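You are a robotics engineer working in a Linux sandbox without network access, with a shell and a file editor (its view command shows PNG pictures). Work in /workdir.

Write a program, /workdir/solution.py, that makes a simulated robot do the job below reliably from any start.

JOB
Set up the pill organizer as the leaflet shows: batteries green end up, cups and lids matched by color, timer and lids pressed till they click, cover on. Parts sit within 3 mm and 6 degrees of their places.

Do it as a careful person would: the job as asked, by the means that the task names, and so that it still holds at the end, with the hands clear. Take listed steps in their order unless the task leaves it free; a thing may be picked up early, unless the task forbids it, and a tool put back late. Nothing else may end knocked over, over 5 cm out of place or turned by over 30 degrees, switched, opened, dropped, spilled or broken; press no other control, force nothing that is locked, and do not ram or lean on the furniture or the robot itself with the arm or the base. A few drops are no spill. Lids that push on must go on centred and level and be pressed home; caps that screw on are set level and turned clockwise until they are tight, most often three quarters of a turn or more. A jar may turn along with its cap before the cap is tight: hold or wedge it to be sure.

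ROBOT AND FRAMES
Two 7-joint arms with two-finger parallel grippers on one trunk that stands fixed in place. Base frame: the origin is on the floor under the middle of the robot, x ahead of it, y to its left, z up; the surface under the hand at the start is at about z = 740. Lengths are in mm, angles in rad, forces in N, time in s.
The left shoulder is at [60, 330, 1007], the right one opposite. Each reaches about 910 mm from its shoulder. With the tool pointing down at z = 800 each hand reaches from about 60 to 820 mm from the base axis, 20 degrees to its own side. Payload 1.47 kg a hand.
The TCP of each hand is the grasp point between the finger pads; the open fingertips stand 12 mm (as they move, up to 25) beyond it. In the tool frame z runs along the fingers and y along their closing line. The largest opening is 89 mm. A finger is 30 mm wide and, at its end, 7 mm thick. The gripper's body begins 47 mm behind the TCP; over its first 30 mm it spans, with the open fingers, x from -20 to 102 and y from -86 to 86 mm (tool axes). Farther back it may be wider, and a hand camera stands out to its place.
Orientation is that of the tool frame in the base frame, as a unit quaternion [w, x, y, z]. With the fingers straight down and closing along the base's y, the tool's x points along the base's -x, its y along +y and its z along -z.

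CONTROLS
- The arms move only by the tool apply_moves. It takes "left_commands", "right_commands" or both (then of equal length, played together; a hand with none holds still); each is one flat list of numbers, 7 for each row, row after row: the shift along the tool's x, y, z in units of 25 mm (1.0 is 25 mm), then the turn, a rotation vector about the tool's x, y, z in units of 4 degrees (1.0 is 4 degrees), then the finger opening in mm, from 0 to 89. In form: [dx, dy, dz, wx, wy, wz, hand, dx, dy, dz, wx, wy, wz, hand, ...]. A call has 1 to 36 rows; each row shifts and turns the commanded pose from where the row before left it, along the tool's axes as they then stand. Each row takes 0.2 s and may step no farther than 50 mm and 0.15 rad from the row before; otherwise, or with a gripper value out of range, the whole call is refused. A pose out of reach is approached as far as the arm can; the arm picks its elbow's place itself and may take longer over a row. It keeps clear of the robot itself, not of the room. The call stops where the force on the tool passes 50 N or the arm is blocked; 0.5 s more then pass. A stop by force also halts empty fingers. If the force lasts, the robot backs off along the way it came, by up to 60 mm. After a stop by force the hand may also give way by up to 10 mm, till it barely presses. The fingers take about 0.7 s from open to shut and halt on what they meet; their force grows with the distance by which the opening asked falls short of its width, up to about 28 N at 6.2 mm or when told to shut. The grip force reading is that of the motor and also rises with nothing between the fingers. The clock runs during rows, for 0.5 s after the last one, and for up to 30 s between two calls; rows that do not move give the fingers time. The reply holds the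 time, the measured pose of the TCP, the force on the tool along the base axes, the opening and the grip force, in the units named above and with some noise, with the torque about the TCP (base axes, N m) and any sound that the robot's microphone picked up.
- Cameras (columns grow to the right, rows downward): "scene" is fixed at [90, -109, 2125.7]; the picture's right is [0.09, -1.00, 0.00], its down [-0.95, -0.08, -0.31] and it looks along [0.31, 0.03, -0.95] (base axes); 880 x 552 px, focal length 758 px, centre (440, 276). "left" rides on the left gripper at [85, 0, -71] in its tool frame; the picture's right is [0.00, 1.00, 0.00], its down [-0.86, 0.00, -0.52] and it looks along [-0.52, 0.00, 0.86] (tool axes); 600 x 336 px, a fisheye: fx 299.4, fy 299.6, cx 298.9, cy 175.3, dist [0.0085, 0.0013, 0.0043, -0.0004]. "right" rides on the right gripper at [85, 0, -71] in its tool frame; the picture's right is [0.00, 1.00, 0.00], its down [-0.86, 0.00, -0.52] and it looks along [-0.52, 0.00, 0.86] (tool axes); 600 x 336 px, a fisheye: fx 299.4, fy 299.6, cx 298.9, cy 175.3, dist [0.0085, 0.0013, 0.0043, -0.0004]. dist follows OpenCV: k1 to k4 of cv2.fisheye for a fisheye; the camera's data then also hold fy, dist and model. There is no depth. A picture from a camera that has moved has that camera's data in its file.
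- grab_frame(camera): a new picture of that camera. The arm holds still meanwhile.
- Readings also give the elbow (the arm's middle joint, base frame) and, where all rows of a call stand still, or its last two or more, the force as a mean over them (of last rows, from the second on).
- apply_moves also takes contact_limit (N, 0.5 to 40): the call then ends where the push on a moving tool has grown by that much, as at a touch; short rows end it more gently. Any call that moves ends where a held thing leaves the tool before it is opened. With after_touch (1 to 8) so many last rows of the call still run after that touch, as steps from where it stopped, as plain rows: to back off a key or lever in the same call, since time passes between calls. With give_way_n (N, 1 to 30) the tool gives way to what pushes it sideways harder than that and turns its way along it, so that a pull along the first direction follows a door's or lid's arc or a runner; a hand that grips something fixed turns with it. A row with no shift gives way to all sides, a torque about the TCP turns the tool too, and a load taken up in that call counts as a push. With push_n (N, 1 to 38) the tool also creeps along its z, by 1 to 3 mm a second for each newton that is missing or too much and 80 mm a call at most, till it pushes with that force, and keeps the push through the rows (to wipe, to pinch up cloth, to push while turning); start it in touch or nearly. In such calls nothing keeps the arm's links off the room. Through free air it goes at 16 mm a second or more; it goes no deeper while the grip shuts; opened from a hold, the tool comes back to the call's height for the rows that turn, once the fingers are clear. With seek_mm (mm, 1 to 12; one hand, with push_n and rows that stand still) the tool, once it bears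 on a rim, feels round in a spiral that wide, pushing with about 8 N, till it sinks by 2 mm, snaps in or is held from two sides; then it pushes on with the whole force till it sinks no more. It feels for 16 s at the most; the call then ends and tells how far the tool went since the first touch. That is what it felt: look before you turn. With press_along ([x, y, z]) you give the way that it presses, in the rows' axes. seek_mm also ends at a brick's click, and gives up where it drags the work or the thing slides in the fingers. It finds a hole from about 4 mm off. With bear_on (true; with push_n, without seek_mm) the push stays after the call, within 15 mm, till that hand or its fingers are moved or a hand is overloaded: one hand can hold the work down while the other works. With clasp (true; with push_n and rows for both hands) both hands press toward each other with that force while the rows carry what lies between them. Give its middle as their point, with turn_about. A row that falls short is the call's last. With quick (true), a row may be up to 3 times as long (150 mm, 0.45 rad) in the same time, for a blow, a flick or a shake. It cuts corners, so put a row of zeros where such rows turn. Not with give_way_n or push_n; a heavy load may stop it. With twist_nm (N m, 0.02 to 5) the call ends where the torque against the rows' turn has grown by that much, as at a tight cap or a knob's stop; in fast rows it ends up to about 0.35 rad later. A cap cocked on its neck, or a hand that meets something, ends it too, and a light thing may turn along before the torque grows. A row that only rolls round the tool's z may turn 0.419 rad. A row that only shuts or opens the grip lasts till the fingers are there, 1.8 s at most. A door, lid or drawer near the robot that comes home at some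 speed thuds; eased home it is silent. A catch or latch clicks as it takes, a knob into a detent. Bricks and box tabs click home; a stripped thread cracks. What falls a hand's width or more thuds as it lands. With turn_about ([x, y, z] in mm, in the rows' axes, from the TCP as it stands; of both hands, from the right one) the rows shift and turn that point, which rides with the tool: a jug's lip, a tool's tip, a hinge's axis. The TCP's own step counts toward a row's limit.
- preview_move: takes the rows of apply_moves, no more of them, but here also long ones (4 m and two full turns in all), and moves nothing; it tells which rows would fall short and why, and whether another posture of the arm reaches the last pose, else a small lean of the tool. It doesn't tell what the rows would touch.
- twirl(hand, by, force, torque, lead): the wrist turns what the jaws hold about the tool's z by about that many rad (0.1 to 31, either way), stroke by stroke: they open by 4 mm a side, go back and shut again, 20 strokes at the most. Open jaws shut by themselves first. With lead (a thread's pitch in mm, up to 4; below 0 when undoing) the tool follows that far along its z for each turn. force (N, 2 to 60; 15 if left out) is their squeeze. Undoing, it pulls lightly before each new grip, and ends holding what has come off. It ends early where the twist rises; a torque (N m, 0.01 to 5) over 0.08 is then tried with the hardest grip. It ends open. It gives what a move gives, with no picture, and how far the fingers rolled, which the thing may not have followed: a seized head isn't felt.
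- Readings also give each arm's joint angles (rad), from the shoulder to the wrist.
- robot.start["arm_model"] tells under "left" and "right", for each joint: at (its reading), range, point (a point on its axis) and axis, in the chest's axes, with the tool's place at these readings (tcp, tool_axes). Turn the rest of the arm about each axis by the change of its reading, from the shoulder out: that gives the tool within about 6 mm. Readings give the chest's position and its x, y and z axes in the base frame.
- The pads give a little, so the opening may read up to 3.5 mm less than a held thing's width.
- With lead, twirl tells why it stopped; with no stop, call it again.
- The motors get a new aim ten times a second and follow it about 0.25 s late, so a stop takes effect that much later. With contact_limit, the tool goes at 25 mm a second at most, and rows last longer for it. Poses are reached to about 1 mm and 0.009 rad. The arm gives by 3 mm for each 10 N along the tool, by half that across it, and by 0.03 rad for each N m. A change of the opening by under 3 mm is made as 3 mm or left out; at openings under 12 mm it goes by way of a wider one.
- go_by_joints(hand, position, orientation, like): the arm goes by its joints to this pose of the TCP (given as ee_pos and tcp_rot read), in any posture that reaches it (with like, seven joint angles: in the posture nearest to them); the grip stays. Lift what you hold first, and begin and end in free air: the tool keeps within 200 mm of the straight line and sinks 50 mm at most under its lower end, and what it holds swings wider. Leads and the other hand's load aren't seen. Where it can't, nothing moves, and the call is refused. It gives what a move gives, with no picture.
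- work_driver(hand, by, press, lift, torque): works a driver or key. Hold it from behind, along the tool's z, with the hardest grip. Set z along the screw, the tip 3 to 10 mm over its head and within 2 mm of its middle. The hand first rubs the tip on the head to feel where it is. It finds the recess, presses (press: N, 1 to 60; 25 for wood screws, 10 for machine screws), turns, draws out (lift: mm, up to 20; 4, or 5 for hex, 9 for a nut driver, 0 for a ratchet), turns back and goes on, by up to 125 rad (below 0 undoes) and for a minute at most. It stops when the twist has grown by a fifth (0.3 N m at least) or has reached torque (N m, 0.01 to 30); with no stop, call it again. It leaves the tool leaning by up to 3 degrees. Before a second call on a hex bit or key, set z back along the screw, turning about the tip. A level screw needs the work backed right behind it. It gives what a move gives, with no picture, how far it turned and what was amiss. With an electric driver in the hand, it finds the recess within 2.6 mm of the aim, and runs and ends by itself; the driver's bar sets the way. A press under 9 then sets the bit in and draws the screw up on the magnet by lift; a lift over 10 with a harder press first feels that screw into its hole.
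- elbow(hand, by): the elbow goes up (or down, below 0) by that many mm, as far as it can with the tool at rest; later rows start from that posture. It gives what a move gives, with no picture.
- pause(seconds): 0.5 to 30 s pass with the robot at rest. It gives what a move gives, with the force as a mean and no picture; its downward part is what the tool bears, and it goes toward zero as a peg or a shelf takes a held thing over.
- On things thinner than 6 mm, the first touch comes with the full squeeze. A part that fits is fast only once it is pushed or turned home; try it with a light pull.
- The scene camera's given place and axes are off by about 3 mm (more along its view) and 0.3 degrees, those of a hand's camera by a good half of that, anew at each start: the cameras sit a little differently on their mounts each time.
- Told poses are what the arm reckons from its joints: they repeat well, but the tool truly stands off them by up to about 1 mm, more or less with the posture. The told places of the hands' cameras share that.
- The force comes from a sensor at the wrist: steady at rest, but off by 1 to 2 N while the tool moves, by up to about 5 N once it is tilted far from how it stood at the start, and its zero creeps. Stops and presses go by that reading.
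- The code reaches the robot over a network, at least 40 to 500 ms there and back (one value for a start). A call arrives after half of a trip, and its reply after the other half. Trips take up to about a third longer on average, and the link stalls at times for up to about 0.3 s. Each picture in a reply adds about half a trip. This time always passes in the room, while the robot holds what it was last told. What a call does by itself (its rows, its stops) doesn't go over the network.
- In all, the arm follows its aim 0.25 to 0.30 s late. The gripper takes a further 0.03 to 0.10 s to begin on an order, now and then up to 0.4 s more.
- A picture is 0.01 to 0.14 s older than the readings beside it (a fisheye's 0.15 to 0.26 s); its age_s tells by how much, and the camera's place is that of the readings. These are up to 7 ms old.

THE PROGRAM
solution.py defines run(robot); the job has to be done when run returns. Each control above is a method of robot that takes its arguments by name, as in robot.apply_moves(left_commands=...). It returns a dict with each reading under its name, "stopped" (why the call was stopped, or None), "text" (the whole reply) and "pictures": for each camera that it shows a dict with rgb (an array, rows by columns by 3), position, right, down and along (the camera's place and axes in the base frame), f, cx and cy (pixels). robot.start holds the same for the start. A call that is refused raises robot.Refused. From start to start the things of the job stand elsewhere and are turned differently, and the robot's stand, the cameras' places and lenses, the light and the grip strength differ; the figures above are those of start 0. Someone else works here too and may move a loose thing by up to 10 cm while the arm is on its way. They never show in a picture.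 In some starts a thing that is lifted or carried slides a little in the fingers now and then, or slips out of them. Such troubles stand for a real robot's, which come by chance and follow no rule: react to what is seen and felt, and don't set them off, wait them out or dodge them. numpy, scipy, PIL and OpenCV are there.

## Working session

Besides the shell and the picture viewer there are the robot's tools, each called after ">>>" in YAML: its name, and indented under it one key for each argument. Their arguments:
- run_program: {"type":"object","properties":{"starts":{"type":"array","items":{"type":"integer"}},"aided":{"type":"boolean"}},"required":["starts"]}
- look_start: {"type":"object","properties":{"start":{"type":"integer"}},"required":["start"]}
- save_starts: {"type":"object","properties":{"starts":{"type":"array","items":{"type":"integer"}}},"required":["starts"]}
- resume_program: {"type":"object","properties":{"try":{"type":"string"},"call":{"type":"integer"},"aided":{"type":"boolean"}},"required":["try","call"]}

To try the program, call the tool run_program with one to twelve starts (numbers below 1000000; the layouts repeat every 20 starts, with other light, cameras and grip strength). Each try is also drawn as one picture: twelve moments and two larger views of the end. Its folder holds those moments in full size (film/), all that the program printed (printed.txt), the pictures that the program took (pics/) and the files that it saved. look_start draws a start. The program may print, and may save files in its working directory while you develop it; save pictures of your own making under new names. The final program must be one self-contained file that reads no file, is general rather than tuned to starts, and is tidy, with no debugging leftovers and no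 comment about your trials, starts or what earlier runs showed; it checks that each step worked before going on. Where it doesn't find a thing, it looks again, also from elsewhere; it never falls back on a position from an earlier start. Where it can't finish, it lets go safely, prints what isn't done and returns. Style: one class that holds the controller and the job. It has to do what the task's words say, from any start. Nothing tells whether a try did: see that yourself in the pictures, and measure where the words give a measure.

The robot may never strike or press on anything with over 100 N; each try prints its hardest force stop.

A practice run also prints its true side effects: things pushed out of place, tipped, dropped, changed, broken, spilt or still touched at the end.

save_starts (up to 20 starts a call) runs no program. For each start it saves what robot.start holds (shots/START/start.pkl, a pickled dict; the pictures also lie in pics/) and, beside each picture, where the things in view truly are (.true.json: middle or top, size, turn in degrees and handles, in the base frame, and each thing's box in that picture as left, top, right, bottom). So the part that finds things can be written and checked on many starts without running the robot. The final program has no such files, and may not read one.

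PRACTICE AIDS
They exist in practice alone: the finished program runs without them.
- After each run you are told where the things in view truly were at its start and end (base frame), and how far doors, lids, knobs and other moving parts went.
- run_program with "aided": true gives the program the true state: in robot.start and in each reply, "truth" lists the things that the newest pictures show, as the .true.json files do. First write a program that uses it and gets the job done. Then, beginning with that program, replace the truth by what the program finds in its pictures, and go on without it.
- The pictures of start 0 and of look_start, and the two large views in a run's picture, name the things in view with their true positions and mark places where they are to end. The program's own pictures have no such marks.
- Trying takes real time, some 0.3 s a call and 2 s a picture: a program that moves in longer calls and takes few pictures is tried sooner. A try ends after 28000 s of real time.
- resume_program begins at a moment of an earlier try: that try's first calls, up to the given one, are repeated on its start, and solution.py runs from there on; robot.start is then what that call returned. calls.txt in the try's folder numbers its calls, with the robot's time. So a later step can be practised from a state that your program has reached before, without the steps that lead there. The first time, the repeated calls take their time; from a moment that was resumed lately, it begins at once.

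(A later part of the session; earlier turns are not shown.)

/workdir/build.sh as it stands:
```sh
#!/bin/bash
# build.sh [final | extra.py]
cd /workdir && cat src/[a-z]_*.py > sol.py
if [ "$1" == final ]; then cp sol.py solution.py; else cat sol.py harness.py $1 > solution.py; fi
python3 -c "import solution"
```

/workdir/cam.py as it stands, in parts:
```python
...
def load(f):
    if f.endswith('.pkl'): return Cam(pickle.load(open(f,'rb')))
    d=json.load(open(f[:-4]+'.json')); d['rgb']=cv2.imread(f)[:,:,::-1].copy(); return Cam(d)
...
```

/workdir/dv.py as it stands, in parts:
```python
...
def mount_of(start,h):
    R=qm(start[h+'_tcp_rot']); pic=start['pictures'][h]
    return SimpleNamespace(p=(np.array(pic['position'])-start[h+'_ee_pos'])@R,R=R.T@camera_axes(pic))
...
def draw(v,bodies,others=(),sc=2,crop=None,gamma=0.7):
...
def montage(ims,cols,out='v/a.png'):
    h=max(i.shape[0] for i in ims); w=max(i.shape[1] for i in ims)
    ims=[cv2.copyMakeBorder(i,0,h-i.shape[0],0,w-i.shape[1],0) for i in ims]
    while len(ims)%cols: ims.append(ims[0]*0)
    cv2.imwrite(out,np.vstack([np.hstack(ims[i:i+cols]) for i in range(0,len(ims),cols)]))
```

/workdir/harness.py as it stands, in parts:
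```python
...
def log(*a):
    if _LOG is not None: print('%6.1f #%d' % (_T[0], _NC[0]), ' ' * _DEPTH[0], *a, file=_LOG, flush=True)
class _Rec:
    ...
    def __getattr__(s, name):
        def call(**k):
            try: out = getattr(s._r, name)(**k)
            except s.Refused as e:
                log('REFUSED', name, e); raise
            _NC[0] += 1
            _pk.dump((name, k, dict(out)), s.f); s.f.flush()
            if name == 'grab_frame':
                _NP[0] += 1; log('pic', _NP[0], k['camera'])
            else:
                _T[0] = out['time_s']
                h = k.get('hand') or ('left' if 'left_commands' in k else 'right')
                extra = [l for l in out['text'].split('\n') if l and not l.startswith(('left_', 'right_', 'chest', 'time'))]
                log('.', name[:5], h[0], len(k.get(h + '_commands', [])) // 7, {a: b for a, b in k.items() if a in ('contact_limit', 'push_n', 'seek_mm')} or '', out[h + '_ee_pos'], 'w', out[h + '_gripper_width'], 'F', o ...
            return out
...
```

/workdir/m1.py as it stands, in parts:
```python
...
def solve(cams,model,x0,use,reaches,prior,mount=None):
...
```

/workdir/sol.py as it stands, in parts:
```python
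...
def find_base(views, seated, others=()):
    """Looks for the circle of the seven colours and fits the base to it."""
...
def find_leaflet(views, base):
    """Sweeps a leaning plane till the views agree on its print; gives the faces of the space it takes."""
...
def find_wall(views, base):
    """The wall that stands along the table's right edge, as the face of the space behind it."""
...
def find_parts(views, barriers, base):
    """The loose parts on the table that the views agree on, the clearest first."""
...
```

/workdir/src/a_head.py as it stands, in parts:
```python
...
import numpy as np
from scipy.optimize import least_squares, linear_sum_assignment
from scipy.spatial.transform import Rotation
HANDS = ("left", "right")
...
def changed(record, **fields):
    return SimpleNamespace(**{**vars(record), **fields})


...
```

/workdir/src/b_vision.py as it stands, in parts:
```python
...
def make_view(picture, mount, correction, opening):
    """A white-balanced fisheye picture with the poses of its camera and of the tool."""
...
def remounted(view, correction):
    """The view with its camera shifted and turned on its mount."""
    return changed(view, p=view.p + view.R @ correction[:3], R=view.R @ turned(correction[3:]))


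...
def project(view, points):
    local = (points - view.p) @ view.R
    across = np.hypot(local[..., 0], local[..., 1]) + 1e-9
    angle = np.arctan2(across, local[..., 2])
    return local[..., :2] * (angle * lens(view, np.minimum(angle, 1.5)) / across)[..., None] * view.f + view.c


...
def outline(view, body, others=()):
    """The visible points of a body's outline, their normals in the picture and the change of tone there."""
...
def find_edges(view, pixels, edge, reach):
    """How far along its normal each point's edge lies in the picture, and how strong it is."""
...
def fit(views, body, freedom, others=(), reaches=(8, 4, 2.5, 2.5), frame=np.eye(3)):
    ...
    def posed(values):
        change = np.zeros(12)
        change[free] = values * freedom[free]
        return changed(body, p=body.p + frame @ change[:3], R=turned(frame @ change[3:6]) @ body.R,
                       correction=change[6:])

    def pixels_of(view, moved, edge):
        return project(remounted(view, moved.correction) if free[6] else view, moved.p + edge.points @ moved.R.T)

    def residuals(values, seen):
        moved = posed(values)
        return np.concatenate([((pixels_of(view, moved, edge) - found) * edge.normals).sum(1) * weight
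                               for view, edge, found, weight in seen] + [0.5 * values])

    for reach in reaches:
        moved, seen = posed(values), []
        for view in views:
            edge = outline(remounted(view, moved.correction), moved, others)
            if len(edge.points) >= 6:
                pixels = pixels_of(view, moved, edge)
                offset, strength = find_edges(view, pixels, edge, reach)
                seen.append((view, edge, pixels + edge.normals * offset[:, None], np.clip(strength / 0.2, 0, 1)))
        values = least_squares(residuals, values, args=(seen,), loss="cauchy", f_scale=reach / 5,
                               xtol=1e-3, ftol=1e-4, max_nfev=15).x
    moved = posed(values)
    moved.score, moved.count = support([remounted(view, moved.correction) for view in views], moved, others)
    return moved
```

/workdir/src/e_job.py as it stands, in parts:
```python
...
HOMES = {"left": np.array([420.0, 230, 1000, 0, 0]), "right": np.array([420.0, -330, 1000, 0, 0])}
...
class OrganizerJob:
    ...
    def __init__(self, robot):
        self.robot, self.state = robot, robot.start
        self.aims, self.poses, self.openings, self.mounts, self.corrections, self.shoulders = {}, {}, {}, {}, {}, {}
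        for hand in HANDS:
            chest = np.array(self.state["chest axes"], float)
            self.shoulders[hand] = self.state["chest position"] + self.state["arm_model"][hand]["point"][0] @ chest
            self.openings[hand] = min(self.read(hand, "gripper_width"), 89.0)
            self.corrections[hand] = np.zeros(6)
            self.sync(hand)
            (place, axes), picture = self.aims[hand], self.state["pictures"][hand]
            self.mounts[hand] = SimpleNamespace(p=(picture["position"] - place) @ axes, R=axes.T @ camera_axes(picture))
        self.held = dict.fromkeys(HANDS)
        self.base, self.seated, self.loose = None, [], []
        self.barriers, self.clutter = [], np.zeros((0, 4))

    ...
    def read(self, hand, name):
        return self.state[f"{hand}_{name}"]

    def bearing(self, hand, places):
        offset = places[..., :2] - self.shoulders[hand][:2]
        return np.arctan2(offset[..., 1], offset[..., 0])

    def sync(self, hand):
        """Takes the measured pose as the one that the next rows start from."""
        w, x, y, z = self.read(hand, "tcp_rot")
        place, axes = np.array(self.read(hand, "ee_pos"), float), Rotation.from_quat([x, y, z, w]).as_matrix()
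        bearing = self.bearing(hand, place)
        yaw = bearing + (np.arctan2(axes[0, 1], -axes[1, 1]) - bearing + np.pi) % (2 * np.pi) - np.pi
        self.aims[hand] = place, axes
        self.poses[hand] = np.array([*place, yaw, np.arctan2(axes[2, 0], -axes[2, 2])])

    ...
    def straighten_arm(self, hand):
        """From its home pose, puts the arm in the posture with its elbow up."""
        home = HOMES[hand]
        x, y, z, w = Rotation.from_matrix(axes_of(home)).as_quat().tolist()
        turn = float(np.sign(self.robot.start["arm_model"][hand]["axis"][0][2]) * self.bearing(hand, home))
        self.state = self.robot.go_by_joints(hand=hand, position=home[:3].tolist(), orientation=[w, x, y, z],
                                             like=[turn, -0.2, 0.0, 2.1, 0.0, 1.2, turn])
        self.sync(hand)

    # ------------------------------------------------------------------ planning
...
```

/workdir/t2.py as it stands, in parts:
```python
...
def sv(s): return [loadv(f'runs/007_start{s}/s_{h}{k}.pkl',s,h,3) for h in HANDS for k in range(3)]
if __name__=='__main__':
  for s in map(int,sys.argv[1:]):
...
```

>>> run_program:
  starts: [0,16,5]

```text
start 0: the program ran to its end; ended at 8 s after 3 calls; force stops 0; side effects: none; picture: runs/008_start0/film.png
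truly, at the start (base frame, mm): pill organizer base middle [537.0, -19.0, 762.0], turned -88.0 degrees; day cup middle [326.0, 151.0, 755.0], turned -83.0 degrees; day cup middle [442.0, 287.0, 755.0], turned -129.0 degrees; day cup middle [440.0, 212.0, 755.0], turned 120.0 degrees; day cup middle [523.0, 279.0, 755.0], turned -108.0 degrees; day cup middle [363.0, 82.0, 755.0], turned -96.0 degrees; day cup middle [500.0, 135.0, 755.0], turned -110.0 degrees; day cup middle [578.0, 140.0, 755.0], turned -95.0 degrees; timer battery middle [558.0, 215.0, 765.0], turned 41.0 degrees; timer battery middle [654.0, 126.0, 765.0], turned 29.0 degrees; dust cover middle [669.0, -332.0, 784.0], turned -100.0 degrees; day lid middle [491.0, -414.0, 747.0], turned 38.0 degrees; day lid middle [599.0, -171.0, 747.0], turned -83.0 degrees; day lid middle [461.0, -255.0, 747.0], turned -134.0 degrees; day lid middle [405.0, -419.0, 747.0], turned -38.0 degrees; day lid middle [484.0, -177.0, 747.0], turned -59.0 degrees
truly, at the end (base frame, mm): pill organizer base middle [537.0, -19.0, 762.0], turned -88.0 degrees; day cup middle [326.0, 151.0, 755.0], turned -83.0 degrees; day cup middle [442.0, 287.0, 755.0], turned -129.0 degrees; day cup middle [440.0, 212.0, 755.0], turned 120.0 degrees; day cup middle [523.0, 279.0, 755.0], turned -108.0 degrees; day cup middle [363.0, 82.0, 755.0], turned -96.0 degrees; day cup middle [500.0, 135.0, 755.0], turned -110.0 degrees; day cup middle [578.0, 140.0, 755.0], turned -95.0 degrees; timer battery middle [558.0, 215.0, 765.0], turned 41.0 degrees; timer battery middle [654.0, 126.0, 765.0], turned 29.0 degrees; dust cover middle [669.0, -332.0, 784.0], turned -100.0 degrees; day lid middle [491.0, -414.0, 747.0], turned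 38.0 degrees; day lid middle [599.0, -171.0, 747.0], turned -83.0 degrees; day lid middle [461.0, -255.0, 747.0], turned -134.0 degrees; day lid middle [405.0, -419.0, 747.0], turned -38.0 degrees; day lid middle [484.0, -177.0, 747.0], turned -59.0 degrees
Stopped: the right hand fell short of its aim
Not done: battery, battery, timer, red cup, orange cup, yellow cup, green cup, blue cup, purple cup, pink cup, red lid, orange lid, yellow lid, green lid, blue lid, purple lid, pink lid, cover
sim 8 s real 9 s pics 0

start 16: the program ran to its end; ended at 8 s after 3 calls; force stops 0; side effects: none; picture: runs/008_start16/film.png
truly, at the start (base frame, mm): pill organizer base middle [647.0, -165.0, 762.0], turned -90.0 degrees; day cup middle [381.0, 129.0, 755.0], turned -46.0 degrees; day cup middle [618.0, 155.0, 755.0], turned 120.0 degrees; day cup middle [486.0, 50.0, 755.0], turned -178.0 degrees; day cup middle [549.0, 44.0, 755.0], turned -105.0 degrees; day cup middle [445.0, -120.0, 755.0], turned -88.0 degrees; day cup middle [627.0, 13.0, 755.0], turned -115.0 degrees; day cup middle [813.0, -54.0, 755.0], turned -70.0 degrees; timer battery middle [694.0, 192.0, 765.0], turned 99.0 degrees; timer battery middle [443.0, 96.0, 765.0], turned 50.0 degrees; dust cover middle [889.0, -508.0, 784.0], turned 116.0 degrees; day lid middle [538.0, -660.0, 747.0], turned 167.0 degrees; day lid middle [706.0, -321.0, 747.0], turned 163.0 degrees; day lid middle [469.0, -291.0, 747.0], turned -126.0 degrees; day lid middle [498.0, -538.0, 747.0], turned 148.0 degrees; day lid middle [632.0, -350.0, 747.0], turned 172.0 degrees
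truly, at the end (base frame, mm): pill organizer base middle [647.0, -165.0, 762.0], turned -90.0 degrees; day cup middle [381.0, 129.0, 755.0], turned -46.0 degrees; day cup middle [618.0, 155.0, 755.0], turned 120.0 degrees; day cup middle [486.0, 50.0, 755.0], turned -178.0 degrees; day cup middle [549.0, 44.0, 755.0], turned -105.0 degrees; day cup middle [445.0, -120.0, 755.0], turned -88.0 degrees; day cup middle [627.0, 13.0, 755.0], turned -115.0 degrees; day cup middle [813.0, -54.0, 755.0], turned -70.0 degrees; timer battery middle [694.0, 192.0, 765.0], turned 99.0 degrees; timer battery middle [443.0, 96.0, 765.0], turned 50.0 degrees; dust cover middle [889.0, -508.0, 784.0], turned 116.0 degrees; day lid middle [538.0, -660.0, 747.0], turned 167.0 degrees; day lid middle [706.0, -321.0, 747.0], turned 163.0 degrees; day lid middle [469.0, -291.0, 747.0], turned -126.0 degrees; day lid middle [498.0, -538.0, 747.0], turned 148.0 degrees; day lid middle [632.0, -350.0, 747.0], turned 172.0 degrees
Stopped: the right hand fell short of its aim
Not done: battery, battery, timer, red cup, orange cup, yellow cup, green cup, blue cup, purple cup, pink cup, red lid, orange lid, yellow lid, green lid, blue lid, purple lid, pink lid, cover
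sim 8 s real 9 s pics 0

start 5: the program ran to its end; ended at 11 s after 3 calls; force stops 0; side effects: none; picture: runs/008_start5/film.png
truly, at the start (base frame, mm): pill organizer base middle [588.0, -158.0, 762.0], turned -96.0 degrees; day cup middle [272.0, -2.0, 755.0], turned 111.0 degrees; day cup middle [486.0, 175.0, 755.0], turned 101.0 degrees; day cup middle [461.0, 36.0, 755.0], turned 104.0 degrees; day cup middle [536.0, 103.0, 755.0], turned -107.0 degrees; day cup middle [366.0, -79.0, 755.0], turned 146.0 degrees; day cup middle [525.0, 3.0, 755.0], turned -178.0 degrees; day cup middle [663.0, 26.0, 755.0], turned -98.0 degrees; timer battery middle [788.0, 116.0, 765.0], turned 128.0 degrees; timer battery middle [678.0, 150.0, 765.0], turned -14.0 degrees; dust cover middle [611.0, -475.0, 784.0], turned -88.0 degrees; day lid middle [320.0, -614.0, 747.0], turned 138.0 degrees; day lid middle [653.0, -328.0, 747.0], turned -71.0 degrees; day lid middle [362.0, -414.0, 747.0], turned 25.0 degrees; day lid middle [432.0, -516.0, 747.0], turned -61.0 degrees; day lid middle [464.0, -336.0, 747.0], turned -118.0 degrees
truly, at the end (base frame, mm): pill organizer base middle [588.0, -158.0, 762.0], turned -96.0 degrees; day cup middle [272.0, -2.0, 755.0], turned 111.0 degrees; day cup middle [486.0, 175.0, 755.0], turned 101.0 degrees; day cup middle [461.0, 36.0, 755.0], turned 104.0 degrees; day cup middle [536.0, 103.0, 755.0], turned -107.0 degrees; day cup middle [366.0, -79.0, 755.0], turned 146.0 degrees; day cup middle [525.0, 3.0, 755.0], turned -178.0 degrees; day cup middle [663.0, 26.0, 755.0], turned -98.0 degrees; timer battery middle [788.0, 116.0, 765.0], turned 128.0 degrees; timer battery middle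 [678.0, 150.0, 765.0], turned -14.0 degrees; dust cover middle [611.0, -475.0, 784.0], turned -88.0 degrees; day lid middle [320.0, -614.0, 747.0], turned 138.0 degrees; day lid middle [653.0, -328.0, 747.0], turned -71.0 degrees; day lid middle [362.0, -414.0, 747.0], turned 25.0 degrees; day lid middle [432.0, -516.0, 747.0], turned -61.0 degrees; day lid middle [464.0, -336.0, 747.0], turned -118.0 degrees
Stopped: the right hand fell short of its aim
Not done: battery, battery, timer, red cup, orange cup, yellow cup, green cup, blue cup, purple cup, pink cup, red lid, orange lid, yellow lid, green lid, blue lid, purple lid, pink lid, cover
sim 10 s real 11 s pics 0
```

```bash
cd /workdir && cat runs/008_start0/log.txt | cut -c1-250; cat runs/008_start5/log.txt | cut -c1-250; grep -h "^right go" runs/007_start0/printed.txt | head -1 | cut -c1-300
```

```text
   0.0 #0  > prepare ()
   1.6 #1   . apply l 5  [420.0, 229.9, 999.9] w 2.8 F [0.2, 0.1, 0.1] j [ 1.4 -0.6 -0.9  2.3 -0.5  1.3 -2.4] ["left joints allow a turn about the tool's z of: [1.222, -5.934]"]
   1.6 #1   > straighten_arm (left)
   5.5 #2    . go_by l 0  [420.0, 229.6, 1000.0] w 2.8 F [0.2, 0.0, 0.6] j [ 0.3 -0.3  0.   2.3 -0.   1.2  0.3] 
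   8.1 #3   . apply r 10  [419.3, -330.1, 1000.5] w 4.0 F [-0.1, -0.4, 0.7] j [ 0.4 -0.4 -0.4  2.3 -0.2  1.2 -3. ] ["right joints allow a turn about the tool's z of: [6.283, -1.047]"]
   8.1 #3  !  prepare RuntimeError('the right hand fell short of its aim')
   0.0 #0  > prepare ()
   2.3 #1   . apply l 8  [419.9, 230.2, 999.7] w 3.8 F [0.1, 0.0, 0.1] j [ 0.4 -0.3 -0.1  2.3 -0.   1.2 -2.8] ["left joints allow a turn about the tool's z of: [0.175, -6.283]"]
   2.3 #1   > straighten_arm (left)
   6.8 #2    . go_by l 0  [420.2, 229.5, 999.7] w 3.8 F [0.0, 0.1, 0.1] j [ 0.2 -0.3  0.   2.3  0.   1.2  0.3] 
  10.4 #3   . apply r 14  [419.4, -329.5, 1000.3] w 3.1 F [0.0, 0.1, -0.1] j [-1.  -0.6  0.8  2.3  0.5  1.3  2.7] ["right joints allow a turn about the tool's z of: [1.047, -6.283]"]
  10.4 #3  !  prepare RuntimeError('the right hand fell short of its aim')
right go [ 420 -330 1000] err [-0.5 -0.1 -0.1] rot [ 0.11 -0.11  0.11] w 4.0 gf 0.0 F [-0.3, -0.1, 0.8] stop None t 6.7 real 1.6 [] j [0.435, -0.429, -0.375, 2.332, -0.161, 1.213, -2.997]
```

```bash
cd /workdir && python3 - <<'EOF'
s=open('src/e_job.py').read()
s=s.replace('''        bearing = self.bearing(hand, place)
        yaw = bearing + (np.arctan2(axes[0, 1], -axes[1, 1]) - bearing + np.pi) % (2 * np.pi) - np.pi
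''','''        yaw = np.unwrap([self.poses[hand][3], np.arctan2(axes[0, 1], -axes[1, 1])])[1]
''')
s=s.replace("self.aims, self.poses, self.openings, self.mounts, self.corrections, self.shoulders = {}, {}, {}, {}, {}, {}","self.aims, self.openings, self.mounts, self.corrections, self.shoulders = {}, {}, {}, {}, {}\n        self.poses = dict(HOMES)")
s=s.replace('''1.2, turn])
        self.sync(hand)''','''1.2, turn])
        self.poses[hand] = home
        self.sync(hand)''')
open('src/e_job.py','w').write(s)
s=open('harness.py').read()
s=s.replace("('left_', 'right_', 'chest', 'time')","('left_', 'right_', 'chest', 'time', 'left joints allow', 'right joints allow')")
open('harness.py','w').write(s)
EOF
./build.sh
```

```text
(no output)
```

>>> run_program:
  starts: [0]

```text
start 0: the program ran to its end; ended at 407 s after 187 calls; force stops 0; side effects: none; picture: runs/009_start0/film.png
truly, at the start (base frame, mm): pill organizer base middle [537.0, -19.0, 762.0], turned -88.0 degrees; day cup middle [326.0, 151.0, 755.0], turned -83.0 degrees; day cup middle [442.0, 287.0, 755.0], turned -129.0 degrees; day cup middle [440.0, 212.0, 755.0], turned 120.0 degrees; day cup middle [523.0, 279.0, 755.0], turned -108.0 degrees; day cup middle [363.0, 82.0, 755.0], turned -96.0 degrees; day cup middle [500.0, 135.0, 755.0], turned -110.0 degrees; day cup middle [578.0, 140.0, 755.0], turned -95.0 degrees; timer battery middle [558.0, 215.0, 765.0], turned 41.0 degrees; timer battery middle [654.0, 126.0, 765.0], turned 29.0 degrees; dust cover middle [669.0, -332.0, 784.0], turned -100.0 degrees; day lid middle [491.0, -414.0, 747.0], turned 38.0 degrees; day lid middle [599.0, -171.0, 747.0], turned -83.0 degrees; day lid middle [461.0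, -255.0, 747.0], turned -134.0 degrees; day lid middle [405.0, -419.0, 747.0], turned -38.0 degrees; day lid middle [484.0, -177.0, 747.0], turned -59.0 degrees
truly, at the end (base frame, mm): pill organizer base middle [536.0, -20.0, 762.0], turned -88.0 degrees; day cup middle [326.0, 151.0, 755.0], turned -83.0 degrees; day cup middle [442.0, 287.0, 755.0], turned -129.0 degrees; day cup middle [440.0, 212.0, 755.0], turned 120.0 degrees; day cup middle [523.0, 279.0, 755.0], turned -108.0 degrees; day cup middle [363.0, 82.0, 755.0], turned -96.0 degrees; day cup middle [500.0, 135.0, 755.0], turned -110.0 degrees; day cup middle [578.0, 140.0, 755.0], turned -95.0 degrees; dust cover middle [669.0, -332.0, 784.0], turned -100.0 degrees; day lid middle [491.0, -414.0, 747.0], turned 38.0 degrees; day lid middle [599.0, -171.0, 747.0], turned -83.0 degrees; day lid middle [461.0, -255.0, 747.0], turned -134.0 degrees; day lid middle [405.0, -419.0, 747.0], turned -38.0 degrees; day lid middle [484.0, -177.0, 747.0], turned -59.0 degrees; day lid middle [382.0, -18.0, 747.0], turned 72.0 degrees; day lid middle [306.0, -229.0, 747.0], turned 59.0 degrees
timer: the right hand fell short of its aim
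timer: it is not to be seen
timer: it is not to be seen
timer: it is not to be seen
timer: it is not to be seen
timer: it is not to be seen
Not done: timer, red cup, orange cup, yellow cup, green cup, blue cup, purple cup, pink cup, red lid, orange lid, yellow lid, green lid, blue lid, purple lid, pink lid, cover
sim 407 s real 563 s pics 68
```

```bash
cd /workdir && grep -n "" runs/009_start0/log.txt | sed -n '20,175p' | grep -v "pic " | cut -d: -f2- | cut -c1-215
```

```text
  32.9 #18   . apply l 12  [539.4, 300.7, 1000.3] w 2.0 F [0.2, 0.2, 0.6] j [ 0.2 -0.3 -0.1  2.4 -0.1  0.5  0.2] 
  35.3 #20   . apply l 8  [629.5, 169.0, 1000.1] w 2.0 F [0.2, 0.1, 0.1] j [ 0.1  0.   0.2  2.2 -0.6  0.3  0.8] 
  39.9 #22   . apply l 19  [280.7, 501.0, 981.6] w 2.0 F [0.3, 0.0, 0.2] j [-0.1 -0.8 -0.4  2.6 -0.3  1.3  0. ] 
  39.9 #22   > calibrate (right)
  47.5 #23    . apply r 19  [523.2, -31.5, 888.9] w 3.2 F [-0.1, -0.2, 0.5] j [ 0.1  0.4  0.5  1.8 -0.2  1.   1.7] 
  53.5 #25    . apply r 26  [522.4, -29.8, 950.2] w 3.2 F [-0.5, 0.3, 0.2] j [-0.   0.   0.6  2.3 -0.   0.3  0. ] 
  59.2 #27    . apply r 24  [521.2, -30.6, 889.2] w 3.2 F [-0.3, -0.3, 0.5] j [-0.   0.4  0.7  1.8 -0.3  1.  -1.4] 
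  59.2 #28    fit base[536.68 -19.18 754.  ] l0.0 s0.96/2505 d [-2.04  0.15  0.  ]
  66.4 #29    . apply r 31  [289.4, -399.3, 980.1] w 3.2 F [-0.1, -0.5, 0.1] j [-0.6 -0.9  0.3  2.7  0.2  1.3 -0.5] 
  66.4 #29   correction [ 1.2  -0.95  0.78] [-0.56  0.15 -0.12]
  66.4 #29   > calibrate (left)
  73.8 #30    . apply l 34  [522.8, -7.1, 890.5] w 2.0 F [0.0, 0.0, 0.1] j [ 0.7  0.4 -0.1  1.7  0.   1.  -1.6] 
  79.4 #32    . apply l 24  [522.1, -7.9, 950.1] w 2.0 F [-0.1, 0.2, 0.5] j [ 0.9  0.1 -0.2  2.2  0.   0.4 -0. ] 
  85.1 #34    . apply l 24  [523.2, -7.8, 889.8] w 2.0 F [0.2, 0.4, 0.3] j [ 1.   0.4 -0.4  1.7  0.2  1.   1.5] 
  85.1 #35    fit base[536.72 -19.44 754.  ] l0.0 s0.93/2528 d [-2.   -0.11  0.  ]
  91.3 #36    . apply l 26  [278.9, 499.2, 980.5] w 2.0 F [0.1, 0.0, 0.1] j [ 0.4 -1.1 -0.8  2.5 -0.7  1.5  0.4] 
  91.3 #36   correction [-0.94 -2.17  1.25] [-0.74 -0.   -0.04]
  91.3 #36   > take_stock ((view, view, view, view, view, view))
  91.3 #36   base base[536.53 -19.32 754.  ] l0.0 s0.93/11111 clutter 166
  91.3 #36      battery[653.64 126.43 765.2 ] l0.0 s0.92/569
  91.3 #36      battery[557.48 215.45 765.2 ] l0.0 s0.90/473
  91.3 #36      timer[ 626.96 -512.26  757.5 ] l0.0 s0.79/603
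  91.3 #36      cup4[361.71  82.6  755.  ] l0.0 s0.92/616
  91.3 #36      cup2[439.4 213.4 755. ] l0.0 s0.89/444
  91.3 #36      cup5[499.97 135.64 755.  ] l0.0 s0.86/636
  91.3 #36      cup0[324.77 151.81 755.  ] l0.0 s0.88/474
  91.3 #36      cup1[441.64 287.79 755.  ] l0.0 s0.85/348
  91.3 #36      cup3[522.59 280.48 755.  ] l0.0 s0.76/399
  91.3 #36      cup6[577.52 140.44 755.  ] l0.0 s0.73/574
  91.3 #36      lid4[ 483.98 -177.25  747.  ] l0.0 s0.95/509
  91.3 #36      lid5[382.11 -17.66 747.  ] l0.0 s0.95/467
  91.3 #36      lid1[ 598.92 -170.43  747.  ] l0.0 s0.93/538
  91.3 #36      lid3[ 405.71 -418.64  747.  ] l0.0 s0.94/258
  91.3 #36      lid0[ 491.24 -413.34  747.  ] l0.0 s0.92/265
  91.3 #36      lid6[ 305.25 -229.27  747.  ] l0.0 s0.86/323
  91.3 #36      lid2[ 460.41 -254.66  747.  ] l0.0 s0.83/354
  91.3 #36      cover[ 670.05 -330.72  784.  ] l0.0 s0.87/281
  91.3 #36  > fit_part ((battery, 0))
  91.3 #36   > plan_grasp (battery[653.64 126.43 765.2 ] l0.0 s0.92/569, (battery, 0))
  91.3 #36   < plan_grasp (left, [653.64 126.43 803.37  -0.51   0.  ])
  91.3 #36   > pick (left, battery[653.64 126.43 765.2 ] l0.0 s0.92/569, [653.64 126.43 803.37  -0.51   0.  ])
 108.5 #37    . apply l 24  [654.2, 126.8, 859.4] w 30.0 F [0.1, 0.1, 0.3] j [ 2.8 -0.9 -2.2  1.4 -0.7  1.2  0.2] 
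 108.5 #38    fit battery[655.91 125.76 765.2 ] l0.0 s0.72/70 d [ 2.27 -0.67  0.  ]
 110.3 #39    . apply l 5  [656.1, 125.9, 848.1] w 30.0 F [0.1, 0.2, 0.1] j [ 2.9 -0.9 -2.2  1.4 -0.7  1.2  0.2] 
 110.3 #39    > lower (left, [655.91 125.76 803.37  -0.51   0.  ], 4.50)
 113.0 #40     . apply l 10 {'contact_limit': 4.0} [656.1, 125.4, 803.0] w 30.0 F [0.2, 0.1, 0.3] j [ 2.9 -1.  -2.3  1.4 -0.8  1.1  0.2] 
 113.0 #40    < lower -0.37
 113.0 #41    fit battery[656.5  124.95 765.2 ] l0.0 s0.53/86 d [ 0.58 -0.81  0.  ]
 114.4 #42    . apply l 1  [656.4, 125.5, 803.4] w 14.0 F [0.1, 0.1, 0.4] j [ 2.9 -1.  -2.3  1.4 -0.8  1.1  0.2] 
 116.0 #43    . apply l 5  [655.9, 125.4, 818.5] w 14.0 F [0.0, 0.1, -0.2] j [ 2.9 -0.9 -2.2  1.4 -0.8  1.1  0.2] 
 116.0 #44    > gauge (left, view)
 116.0 #44     fit battery[655.97 125.68 780.15] l2.2 s0.71/41 d [-1.03 -0.23 -0.09]
 116.0 #44    held battery[ 0.12  0.7  38.26] l2.2 s0.71/41
 116.0 #44   > place (left, (battery, 0))
 116.0 #44    > sight (left, (battery, 0))
 119.5 #45     . apply l 13  [508.8, -7.4, 859.4] w 14.0 F [0.0, 0.3, -0.1] j [ 2.9 -0.7 -2.1  1.8 -0.7  1.1  0.4] 
 119.5 #46     > gauge (left, view, (base[536.53 -19.32 754.  ] l0.0 s0.93/11111))
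 119.5 #46      fit battery[508.96  -7.12 821.21] l2.2 s0.47/41 d [-0.04  0.17 -0.11]
 119.5 #46     held battery[-0.01  0.59 38.37] l2.2 s0.47/41
 119.5 #46     fit base[537.16 -19.47 753.03] l0.0 s0.95/749 d [ 0.63 -0.14 -0.97]
 119.5 #46    < sight [537.87 -29.   816.66  -0.65   0.  ]
 122.2 #47    . apply l 9  [538.9, -28.6, 850.7] w 14.0 F [-0.1, 0.2, 0.0] j [ 3.  -0.8 -2.1  1.6 -0.8  1.2  0.4] 
 122.2 #47    > seat (left, (battery, 0), [537.87 -29.   816.66  -0.65   0.  ])
 122.2 #47     > lower (left, [537.87 -29.   814.16  -0.65   0.  ], 2.00)
 126.8 #48      . apply l 19 {'contact_limit': 4.0} [538.3, -30.0, 817.7] w 14.0 F [-0.3, -1.3, 1.0] j [ 3.  -0.9 -2.1  1.6 -0.8  1.1  0.5] ["stopped in row 19 (left hand): the force on the tool changed by as much a
 126.8 #48     < lower 3.54
 126.8 #48    < seat True
 126.8 #48    > let_go (left)
 127.8 #49     . apply l 1  [538.0, -28.8, 817.4] w 21.6 F [-0.2, 0.1, 0.2] j [ 3.  -0.9 -2.1  1.6 -0.8  1.1  0.5] 
 129.5 #50     . apply l 5  [538.5, -29.6, 872.6] w 21.6 F [0.0, -0.1, -0.2] j [ 3.  -0.8 -2.1  1.6 -0.8  1.2  0.4] 
 129.5 #50    > inspect (left, (battery, 0))
 129.5 #51     fit base[536.87 -19.25 753.24] l0.0 s0.90/855 d [-0.29  0.22 -0.76]
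 129.5 #51     fit battery0[537.94 -30.72 778.49] l0.0 s0.77/36 d [ 0.72 -1.48  0.  ]
 129.5 #51    < inspect battery0[537.94 -30.72 778.49] l0.0 s0.77/36
 129.5 #51  > fit_part ((battery, 1))
 129.5 #51   > plan_grasp (battery[557.48 215.45 765.2 ] l0.0 s0.90/473, (battery, 1))
 129.5 #51   < plan_grasp (left, [556.6  215.65 803.6   -0.23   0.17])
 133.9 #52   . apply l 17  [420.9, 230.8, 999.7] w 21.6 F [-0.1, 0.3, 0.1] j [ 1.4 -0.7 -0.9  2.3 -0.5  1.3  0.7] 
 133.9 #52   > straighten_arm (left)
 136.0 #53    . go_by l 0  [420.3, 229.8, 999.8] w 21.6 F [-0.2, 0.3, -0.1] j [ 0.3 -0.3  0.   2.3  0.   1.2  0.3] 
 136.0 #53   > pick (left, battery[557.48 215.45 765.2 ] l0.0 s0.90/473, [556.6  215.65 803.6   -0.23   0.17])
 139.1 #54    . apply l 12  [555.9, 216.9, 859.3] w 29.6 F [0.0, 0.1, 0.1] j [ 0.2  0.2 -0.   2.2 -0.   0.6  0. ] 
 139.1 #55    fit battery[559.25 215.18 765.2 ] l0.0 s0.75/68 d [ 1.77 -0.27  0.  ]
 140.9 #56    . apply l 5  [559.3, 215.2, 848.3] w 29.6 F [0.1, 0.2, 0.1] j [ 0.2  0.2 -0.   2.2  0.   0.6 -0. ] 
 140.9 #56    > lower (left, [558.37 215.38 803.6   -0.23   0.17], 4.50)
 143.5 #57     . apply l 10 {'contact_limit': 4.0} [558.4, 215.5, 803.9] w 29.6 F [-0.1, 0.2, 0.4] j [ 0.2  0.3 -0.   2.2  0.   0.4 -0. ] 
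 143.5 #57    < lower 0.30
 143.5 #58    fit battery[559.56 215.01 765.2 ] l0.0 s0.58/85 d [ 0.31 -0.17  0.  ]
 144.8 #59    . apply l 1  [558.0, 215.7, 803.7] w 14.0 F [0.1, 0.3, 0.3] j [ 0.2  0.3 -0.   2.2  0.   0.4 -0. ] 
 146.4 #60    . apply l 5  [557.6, 215.8, 818.4] w 14.0 F [-0.2, 0.2, -0.3] j [ 0.2  0.3 -0.   2.2  0.   0.5 -0. ] 
 146.4 #61    > gauge (left, view)
 146.4 #61     fit battery[559.23 214.87 780.14] l1.4 s0.51/33 d [ 0.5  -1.32 -0.07]
 146.4 #61    held battery[-4.68  1.17 38.23] l11.0 s0.51/33
 146.4 #61   > place (left, (battery, 1))
 146.4 #61    > sight (left, (battery, 1))
 151.9 #62     . apply l 23  [542.3, 26.9, 874.9] w 14.0 F [-0.3, 0.2, -0.1] j [ 0.2  0.4  0.3  1.8  0.1  0.8 -1.2] 
 151.9 #63     > gauge (left, view, (base[537.16 -19.47 754.  ] l0.0))
 151.9 #63      fit battery[541.34  25.59 836.31] l1.5 s0.67/34 d [-0.25  0.12 -0.08]
 151.9 #63     held battery[-4.79  1.43 38.29] l11.2 s0.67/34
 151.9 #63     fit base[536.75 -19.96 753.9 ] l0.0 s0.93/790 d [-0.41 -0.5  -0.1 ]
 151.9 #63    < sight [538.    -8.31 832.69  -1.67   0.17]
 155.0 #64    . apply l 11  [537.9, -8.2, 851.7] w 14.0 F [-0.1, 0.1, 0.2] j [ 0.3  0.5  0.3  1.8  0.   0.8 -1.1] 
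 155.0 #64    > seat (left, (battery, 1), [538.    -8.31 832.69  -1.67   0.17])
 155.0 #64     > lower (left, [538.    -8.31 832.69  -1.67   0.17], 2.00)
 157.7 #65      . apply l 10 {'contact_limit': 4.0} [537.6, -8.2, 831.9] w 14.0 F [0.0, 0.2, -0.2] j [ 0.3  0.5  0.3  1.8  0.   0.8 -1.1] 
 157.7 #65     < lower -0.79
 157.7 #65    < seat True
 157.7 #65    > let_go (left)
 158.7 #66     . apply l 1  [538.0, -9.2, 832.3] w 22.0 F [0.1, 0.2, -0.1] j [ 0.3  0.5  0.3  1.8  0.   0.8 -1.1] 
 160.3 #67     . apply l 5  [537.8, -8.5, 887.3] w 22.0 F [-0.1, 0.3, 0.0] j [ 0.3  0.4  0.3  1.8  0.   0.9 -1.1] 
 160.3 #67    > inspect (left, (battery, 1))
 160.3 #68     fit base[536.9  -19.81 754.46] l0.0 s0.86/907 d [0.16 0.15 0.46]
 160.3 #68     fit battery1[535.78 -11.39 779.71] l0.0 s0.64/25 d [-0.77 -1.58  0.  ]
 160.3 #68    < inspect battery1[535.78 -11.39 779.71] l0.0 s0.64/25
 160.3 #68  > fit_part ((timer, 0))
 160.3 #68   > plan_grasp (timer[ 626.96 -512.26  757.5 ] l0.0 s0.79/603, (timer, 0))
 160.3 #68   < plan_grasp (right, [ 626.96 -512.26  781.82   -0.31    0.  ])
 167.3 #69   . apply l 30  [278.4, 499.2, 978.6] w 22.0 F [0.0, 0.3, 0.0] j [-0.5 -0.7 -0.2  2.6 -0.1  1.2 -0.1] 
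 167.3 #69   > pick (right, timer[ 626.96 -512.26  757.5 ] l0.0 s0.79/603, [ 626.96 -512.26  781.82   -0.31    0.  ])
 171.7 #70    . apply r 19  [626.6, -512.7, 836.7] w 64.4 F [0.0, -0.1, 0.3] j [-0.6  0.6  0.4  1.7 -0.3  0.9  0.2] 
 171.7 #71    fit timer[ 626.92 -513.3   757.5 ] l0.0 s0.58/119 d [-0.05 -1.04  0.  ]
 173.6 #72    . apply r 5  [627.2, -512.8, 826.5] w 64.4 F [0.0, 0.1, 0.3] j [-0.6  0.6  0.4  1.7 -0.3  0.9  0.2] 
 173.6 #72    > lower (right, [ 626.92 -513.3   781.82   -0.31    0.  ], 4.50)
 176.3 #73     . apply r 10 {'contact_limit': 4.0} [627.0, -513.7, 781.5] w 64.4 F [-0.3, 0.1, 0.1] j [-0.6  0.7  0.3  1.7 -0.3  0.8  0.2] 
 176.3 #73    < lower -0.32
 176.3 #74    fit timer[ 627.51 -512.83  757.5 ] l0.0 s0.70/115 d [0.59 0.47 0.  ]
 178.4 #75    . apply r 1  [627.2, -513.4, 781.9] w 48.8 F [0.0, 0.1, 0.3] j [-0.6  0.7  0.4  1.7 -0.3  0.8  0.2] 
 180.1 #76    . apply r 5  [627.0, -513.5, 796.6] w 48.8 F [-0.1, -0.1, 0.2] j [-0.6  0.7  0.4  1.7 -0.3  0.9  0.2] 
 180.1 #77    > gauge (right, view)
 180.1 #77     fit timer[ 626.06 -513.19  771.72] l2.4 s0.79/81 d [-1.4   0.58 -0.82]
 180.1 #77    held timer[-1.09 -0.13 25.14] l2.5 s0.79/81
 180.1 #77   > place (right, (timer, 0))
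 180.1 #77    > sight (right, (timer, 0))
 186.0 #78     . apply r 25  [508.1, -38.7, 859.7] w 48.8 F [-0.2, -0.4, -0.1] j [-0.1  0.4  0.8  1.9 -0.4  0.9  0.3] 
```

```bash
cd /workdir && sed -n '176,215p' runs/009_start0/log.txt | grep -v "pic " | cut -c1-330
```

```text
 186.0 #79     > gauge (right, view, (base[536.75 -19.96 754.  ] l0.0))
 186.0 #79      fit timer[507.59 -39.68 834.71] l4.1 s0.84/55 d [ 0.07  0.   -0.19]
 186.0 #79     held timer[-1.02 -0.09 25.33] l4.4 s0.84/55
 186.0 #79     fit base[536.53 -19.11 754.19] l0.0 s0.90/735 d [-0.22  0.85  0.19]
 186.0 #79    < sight [537.48 -18.59 819.02   0.58  -0.  ]
 188.8 #80    . apply r 9  [537.6, -18.9, 852.2] w 48.8 F [-0.3, -0.2, 0.0] j [-0.   0.6  0.7  1.8 -0.4  1.   0.3] 
 188.8 #80    > seat (right, (timer, 0), [537.48 -18.59 819.02   0.58  -0.  ])
 188.8 #80     > lower (right, [537.48 -18.59 816.52   0.58  -0.  ], 2.00)
 192.6 #81      . apply r 18 {'contact_limit': 4.0} [537.4, -18.6, 824.9] w 48.8 F [0.0, 0.4, 1.1] j [ 0.   0.6  0.7  1.8 -0.5  0.9  0.3] ["stopped in row 16 (right hand): the force on the tool changed by as much as was asked; the commanded pose now lies on the row's line, as far along as the tool got"]
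 192.6 #81     < lower 8.38
 192.6 #81     > push (right, 9, 2)
 204.1 #82      . apply r 2 {'push_n': 9, 'seek_mm': 4} [536.3, -18.6, 818.6] w 48.8 F [0.4, 0.5, -0.1] j [ 0.   0.6  0.6  1.8 -0.5  0.9  0.3] ['the right tool went since the first touch: [-1.0, 0.0, -5.7]', 'stopped in row 2 (right hand): it sank and bears again, or is held from two sides; the commanded pose is now the measured
 204.1 #82     < push False
 204.1 #82     > push (right, 22, 8)
 206.3 #83      . apply r 8 {'push_n': 22} [538.4, -17.8, 814.5] w 48.8 F [-4.3, -4.4, 20.0] j [ 0.   0.6  0.6  1.8 -0.5  0.9  0.3] ['heard: snap']
 206.3 #83     < push True
 206.3 #83    < seat True
 206.3 #83    > let_go (right)
 208.2 #84     . apply r 1  [538.3, -17.9, 814.5] w 56.8 F [0.1, 0.1, 0.7] j [ 0.   0.6  0.6  1.8 -0.5  0.9  0.3] 
 209.8 #85     . apply r 5  [536.3, -17.8, 857.2] w 56.8 F [-0.1, 0.1, 0.7] j [ 0.   0.5  0.7  1.8 -0.4  1.   0.3] 
 209.8 #85    !  let_go RuntimeError('the right hand fell short of its aim')
 209.8 #85   !  place RuntimeError('the right hand fell short of its aim')
 209.8 #85  !  fit_part RuntimeError('the right hand fell short of its aim')
 209.8 #85  > clear_hands ()
 211.5 #86   . apply r 5  [536.7, -17.8, 890.0] w 56.8 F [-0.3, 0.0, 0.0] j [ 0.   0.5  0.7  1.7 -0.4  1.1  0.3] 
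 211.5 #86  > survey (0)
 216.1 #87   . apply r 20  [290.6, -401.1, 978.1] w 56.8 F [-0.5, 0.1, 0.1] j [-0.5 -0.9  0.1  2.7  0.1  1.3 -0.4] 
 219.8 #88   . apply l 15  [420.0, 230.2, 1000.6] w 22.0 F [-0.2, 0.1, -0.1] j [-0.1 -0.4  0.3  2.3  0.1  1.2  0.2] 
 221.4 #89   . apply l 5  [400.0, 229.9, 1000.4] w 3.6 F [-0.2, 0.1, 0.1] j [-0.1 -0.5  0.3  2.4  0.2  1.1  0.2] 
 224.2 #91   . apply l 10  [499.9, 29.8, 999.9] w 3.6 F [0.1, 0.1, 0.0] j [-0.2 -0.1  0.9  2.2 -0.4  0.7  0.9] 
 227.4 #93   . apply l 12  [539.2, 300.7, 1000.5] w 3.6 F [0.0, 0.1, 0.0] j [-0.2 -0.3  0.3  2.4  0.1  0.5  0. ] 
 229.9 #95   . apply l 8  [630.8, 170.0, 1000.1] w 3.6 F [-0.1, 0.4, 0.0] j [-0.3  0.1  0.6  2.2 -0.7  0.3  0.9] 
 234.5 #97   . apply l 19  [280.0, 499.5, 979.0] w 3.6 F [0.0, 0.0, -0.1] j [-0.5 -0.7 -0.2  2.6 -0.1  1.2 -0.1] 
 236.9 #98   . apply r 9  [420.9, -330.7, 1000.5] w 56.8 F [-0.4, -0.1, 0.5] j [-0.4 -0.4  0.4  2.3  0.2  1.2 -0.1] 
 238.5 #99   . apply r 5  [400.2, -329.9, 1000.1] w 3.6 F [-0.1, 0.3, 0.3] j [-0.4 -0.6  0.4  2.5  0.2  1.2 -0.2] 
```

```bash
cd /workdir && python3 - <<'EOF'
s=open('src/b_vision.py').read()
old=s[s.index("    def residuals(values, seen):"):s.index("    moved = posed(values)\n    moved.score")]
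new='''    for reach in reaches:
        moved, seen = posed(values), []
        for view in views:
            edge = outline(remounted(view, moved.correction), moved, others)
            if len(edge.points) >= 6:
                seen.append((view, edge))
        if not seen:
            break
        nudged = [posed(values + 0.01 * unit) for unit in np.eye(len(values))]
        offsets, weights, slopes = [], [], []
        for view, edge in seen:
            pixels = pixels_of(view, moved, edge)
            offset, strength = find_edges(view, pixels, edge, reach)
            offsets.append(offset)
            weights.append(np.clip(strength / 0.2, 0, 1) ** 2)
            slopes.append([((pixels_of(view, other, edge) - pixels) * edge.normals).sum(1) / 0.01 for other in nudged])
        offsets, weights, slopes = np.concatenate(offsets), np.concatenate(weights), np.hstack(slopes)
        step = np.zeros(len(values))
        for tolerance in np.geomspace(reach, reach / 5, 8):
            weighted = slopes * weights / (1 + ((offsets - step @ slopes) / tolerance) ** 2)
            step = np.linalg.solve(weighted @ slopes.T + np.eye(len(values)), weighted @ offsets - values)
        values = values + step
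'''
s=s.replace(old,new)
open('src/b_vision.py','w').write(s)
s=open('src/a_head.py').read()
s=s.replace("import least_squares, linear_sum_assignment","import linear_sum_assignment")
open('src/a_head.py','w').write(s)
EOF
./build.sh; cat > rec.py <<'EOF'
from dv import *
import re
def records(run):
    out=[]
    with open(f'runs/{run}/record.pkl','rb') as f:
        while True:
            try: out.append(pickle.load(f))
            except EOFError: return out
class Rec:
    def __init__(s,run,corr=None):
        s.r=records(run); s.start=s.r[0][2]; s.mount={h:mount_of(s.start,h) for h in HANDS}
        s.log=open(f'runs/{run}/log.txt').read(); s.corr=corr or {h:np.zeros(6) for h in HANDS}
        if corr is None:
            for h,a,b in re.findall(r'calibrate \((\w+)\).*?correction \[(.*?)\] \[(.*?)\]',s.log,re.S):
                s.corr[h]=np.r_[np.array(a.split(),float),np.radians(np.array(b.split(),float))]
        s.pics=[i for i,x in enumerate(s.r) if x[0]=='grab_frame']
    def view(s,i):
        h=s.r[i][1]['camera']; st=[x[2] for x in s.r[:i] if x[0]!='grab_frame'][-1]; pic=s.r[i][2]['pictures'][h]
        v=make_view(pic,s.mount[h],s.corr[h],st[h+'_gripper_width']); v.rgb=pic['rgb']; v.hand=h; v.call=i; return v
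EOF
cat > t5.py <<'EOF'
from rec import *
from scipy.optimize import least_squares
R=Rec('009_start0'); print(R.pics[:24]); print(R.r[83][2]['text'][-300:])
vs=[R.view(i) for i in R.pics[:14]]
def shape(views,parts,setp,x0):
    x=np.r_[x0,np.ravel([p.p[:2] for p in parts])]; n=len(x0)
    def mk(x,k):
        q=changed(parts[k],pieces=parts[k].pieces.copy(),p=np.r_[x[n+2*k:n+2*k+2],parts[k].p[2]]); setp(q.pieces,x[:n]); return q
    for it in range(4):
        obs=[]
        for k in range(len(parts)):
            b=mk(x,k)
            for v in views[k]:
                e=outline(v,b)
                if len(e.points)<20: continue
                px=project(v,b.p+e.points@b.R.T); off,st=find_edges(v,px,e,3.5)
                P=b.pieces; rad=np.hypot(e.points[:,0,None]-P[:,0],e.points[:,1,None]-P[:,1])
                own=(np.abs(rad-P[:,2])+np.maximum(P[:,4]-e.points[:,2:],0)+np.maximum(e.points[:,2:]-P[:,5],0)).argmin(1)
                u=(e.points[:,:2]-P[own,:2])/P[own,2:3]; t=(e.points[:,2]-P[own,4])/(P[own,5]-P[own,4])
                obs.append((k,v,own,u,t,px+off[:,None]*e.normals,e.normals,np.clip(st/.2,0,1)))
        def res(x):
            bs=[mk(x,k) for k in range(len(parts))]; out=[]
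            for k,v,own,u,t,tg,nn,w in obs:
                b=bs[k]; P=b.pieces[own]; L=np.c_[P[:,:2]+u*P[:,2:3],P[:,4]+t*(P[:,5]-P[:,4])]
                out.append(((project(v,b.p+L@b.R.T)-tg)*nn).sum(1)*w)
            return np.concatenate(out+[(x[:n]-x0)*0.1])
        s=least_squares(res,x,loss='cauchy',f_scale=.5); x=s.x
    print(parts[0].kind,x0,'->',x[:n],'res',np.median(np.abs(s.fun)),len(s.fun),x[n:n+4]); return [mk(x,k) for k in range(len(parts))]
if __name__=='__main__':
  b=find_base(vs,[]); L=find_leaflet(vs[:8],b); W=find_wall(vs[:8],b); t=time.time(); P=find_parts(vs,[L,W],b); print(time.time()-t,len(P))
  g=lambda k:[p for p in P if p.kind==k and p.score>.6]
  bats=sorted(g('battery'),key=lambda p:-p.p[0])
  def sb(P,x): P[0,2]=P[1,2]=x[0]; P[0,4]=x[1]; P[0,5]=P[1,4]=x[2]; P[1,5]=P[2,4]=x[3]; P[2,5]=x[3]+.7; P[2,2]=x[4]
  B=shape([vs+[R.view(38),R.view(41)],vs+[R.view(i) for i in (38,41,55,58)]],bats,sb,np.array([7,-25.2,11,24.5,6]))
  more=vs+[R.view(i) for i in (38,41,44,46,51,55,58,61,63,68,79)]
  def sc(P,x): P[0,2]=x[0]; P[0,4]=x[1]; P[0,5]=x[2]
  C=shape([more]*7,g('cup'),sc,np.array([19,-15,15.]))
  def sl(P,x): P[0,2]=x[0]; P[0,4]=P[1,5]=x[1]; P[0,5]=x[2]; P[1,2]=x[3]
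  more+= [R.view(i) for i in (71,74,77)]
  Ld=shape([more]*7,g('lid'),sl,np.array([20,-1,7.,16.5]))
  def st(P,x): P[0,2]=x[0]; P[0,4]=x[1]; P[0,5]=P[1,4]=x[2]; P[1,5]=x[2]+.3; P[1,0]=x[3]; P[1,2]=x[4]
  T=shape([vs+[R.view(71),R.view(74)]],g('timer'),st,np.array([24.2,-17.5,17.5,11.7,5]))
  K=shape([vs+[R.view(71),R.view(74)]],g('cover'),sc,np.array([13.7,24,44.]))
  montage([draw(R.view(38),[B[0]],sc=4,crop=(B[0].p,50)),draw(R.view(41),[B[0]],sc=3,crop=(B[0].p,66)),draw(R.view(74),T,sc=2.2,crop=(T[0].p,90)),draw(R.view(46),[],sc=3,crop=((509,-7,821),66))],4)
EOF
python3 t5.py
```

```text
[6, 8, 10, 12, 15, 17, 19, 21, 24, 26, 28, 31, 33, 35, 38, 41, 44, 46, 51, 55, 58, 61, 63, 68]
.5
right_joint angles: [0.045, 0.614, 0.63, 1.785, -0.489, 0.892, 0.346]
right_elbow: [261.9, -290.1, 1222.1]
right joints allow a turn about the tool's z of: [3.665, -3.665]
chest position: [-0.3, 0.1, 1007.0]
chest axes: [[1.0, 0.0, 0.0004], [0.0, 1.0, 0.0001], [-0.0004, -0.0001, 1.0]]
heard: snap
7.014244318008423 19
battery [  7.  -25.2  11.   24.5   6. ] -> [  6.75 -24.82  10.05  23.65   6.8 ] res 0.46521579123779766 1255 [653.8  126.57 558.19 215.47]
cup [ 19. -15.  15.] -> [ 18.46 -14.14  14.74] res 0.4788414782851607 5308 [362.1   82.49 325.17 151.87]
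lid [20.  -1.   7.  16.5] -> [19.61 -0.88  6.7  14.77] res 0.4106392353493169 3848 [ 484.4  -177.02  382.67  -17.72]
timer [ 24.2 -17.5  17.5  11.7   5. ] -> [ 24.17 -16.71  16.81  12.79   4.89] res 0.36116822908902535 851 [ 627.59 -512.76]
cover [13.7 24.  44. ] -> [14.08 24.25 43.41] res 0.5013244503255974 316 [ 670.06 -330.91]
```

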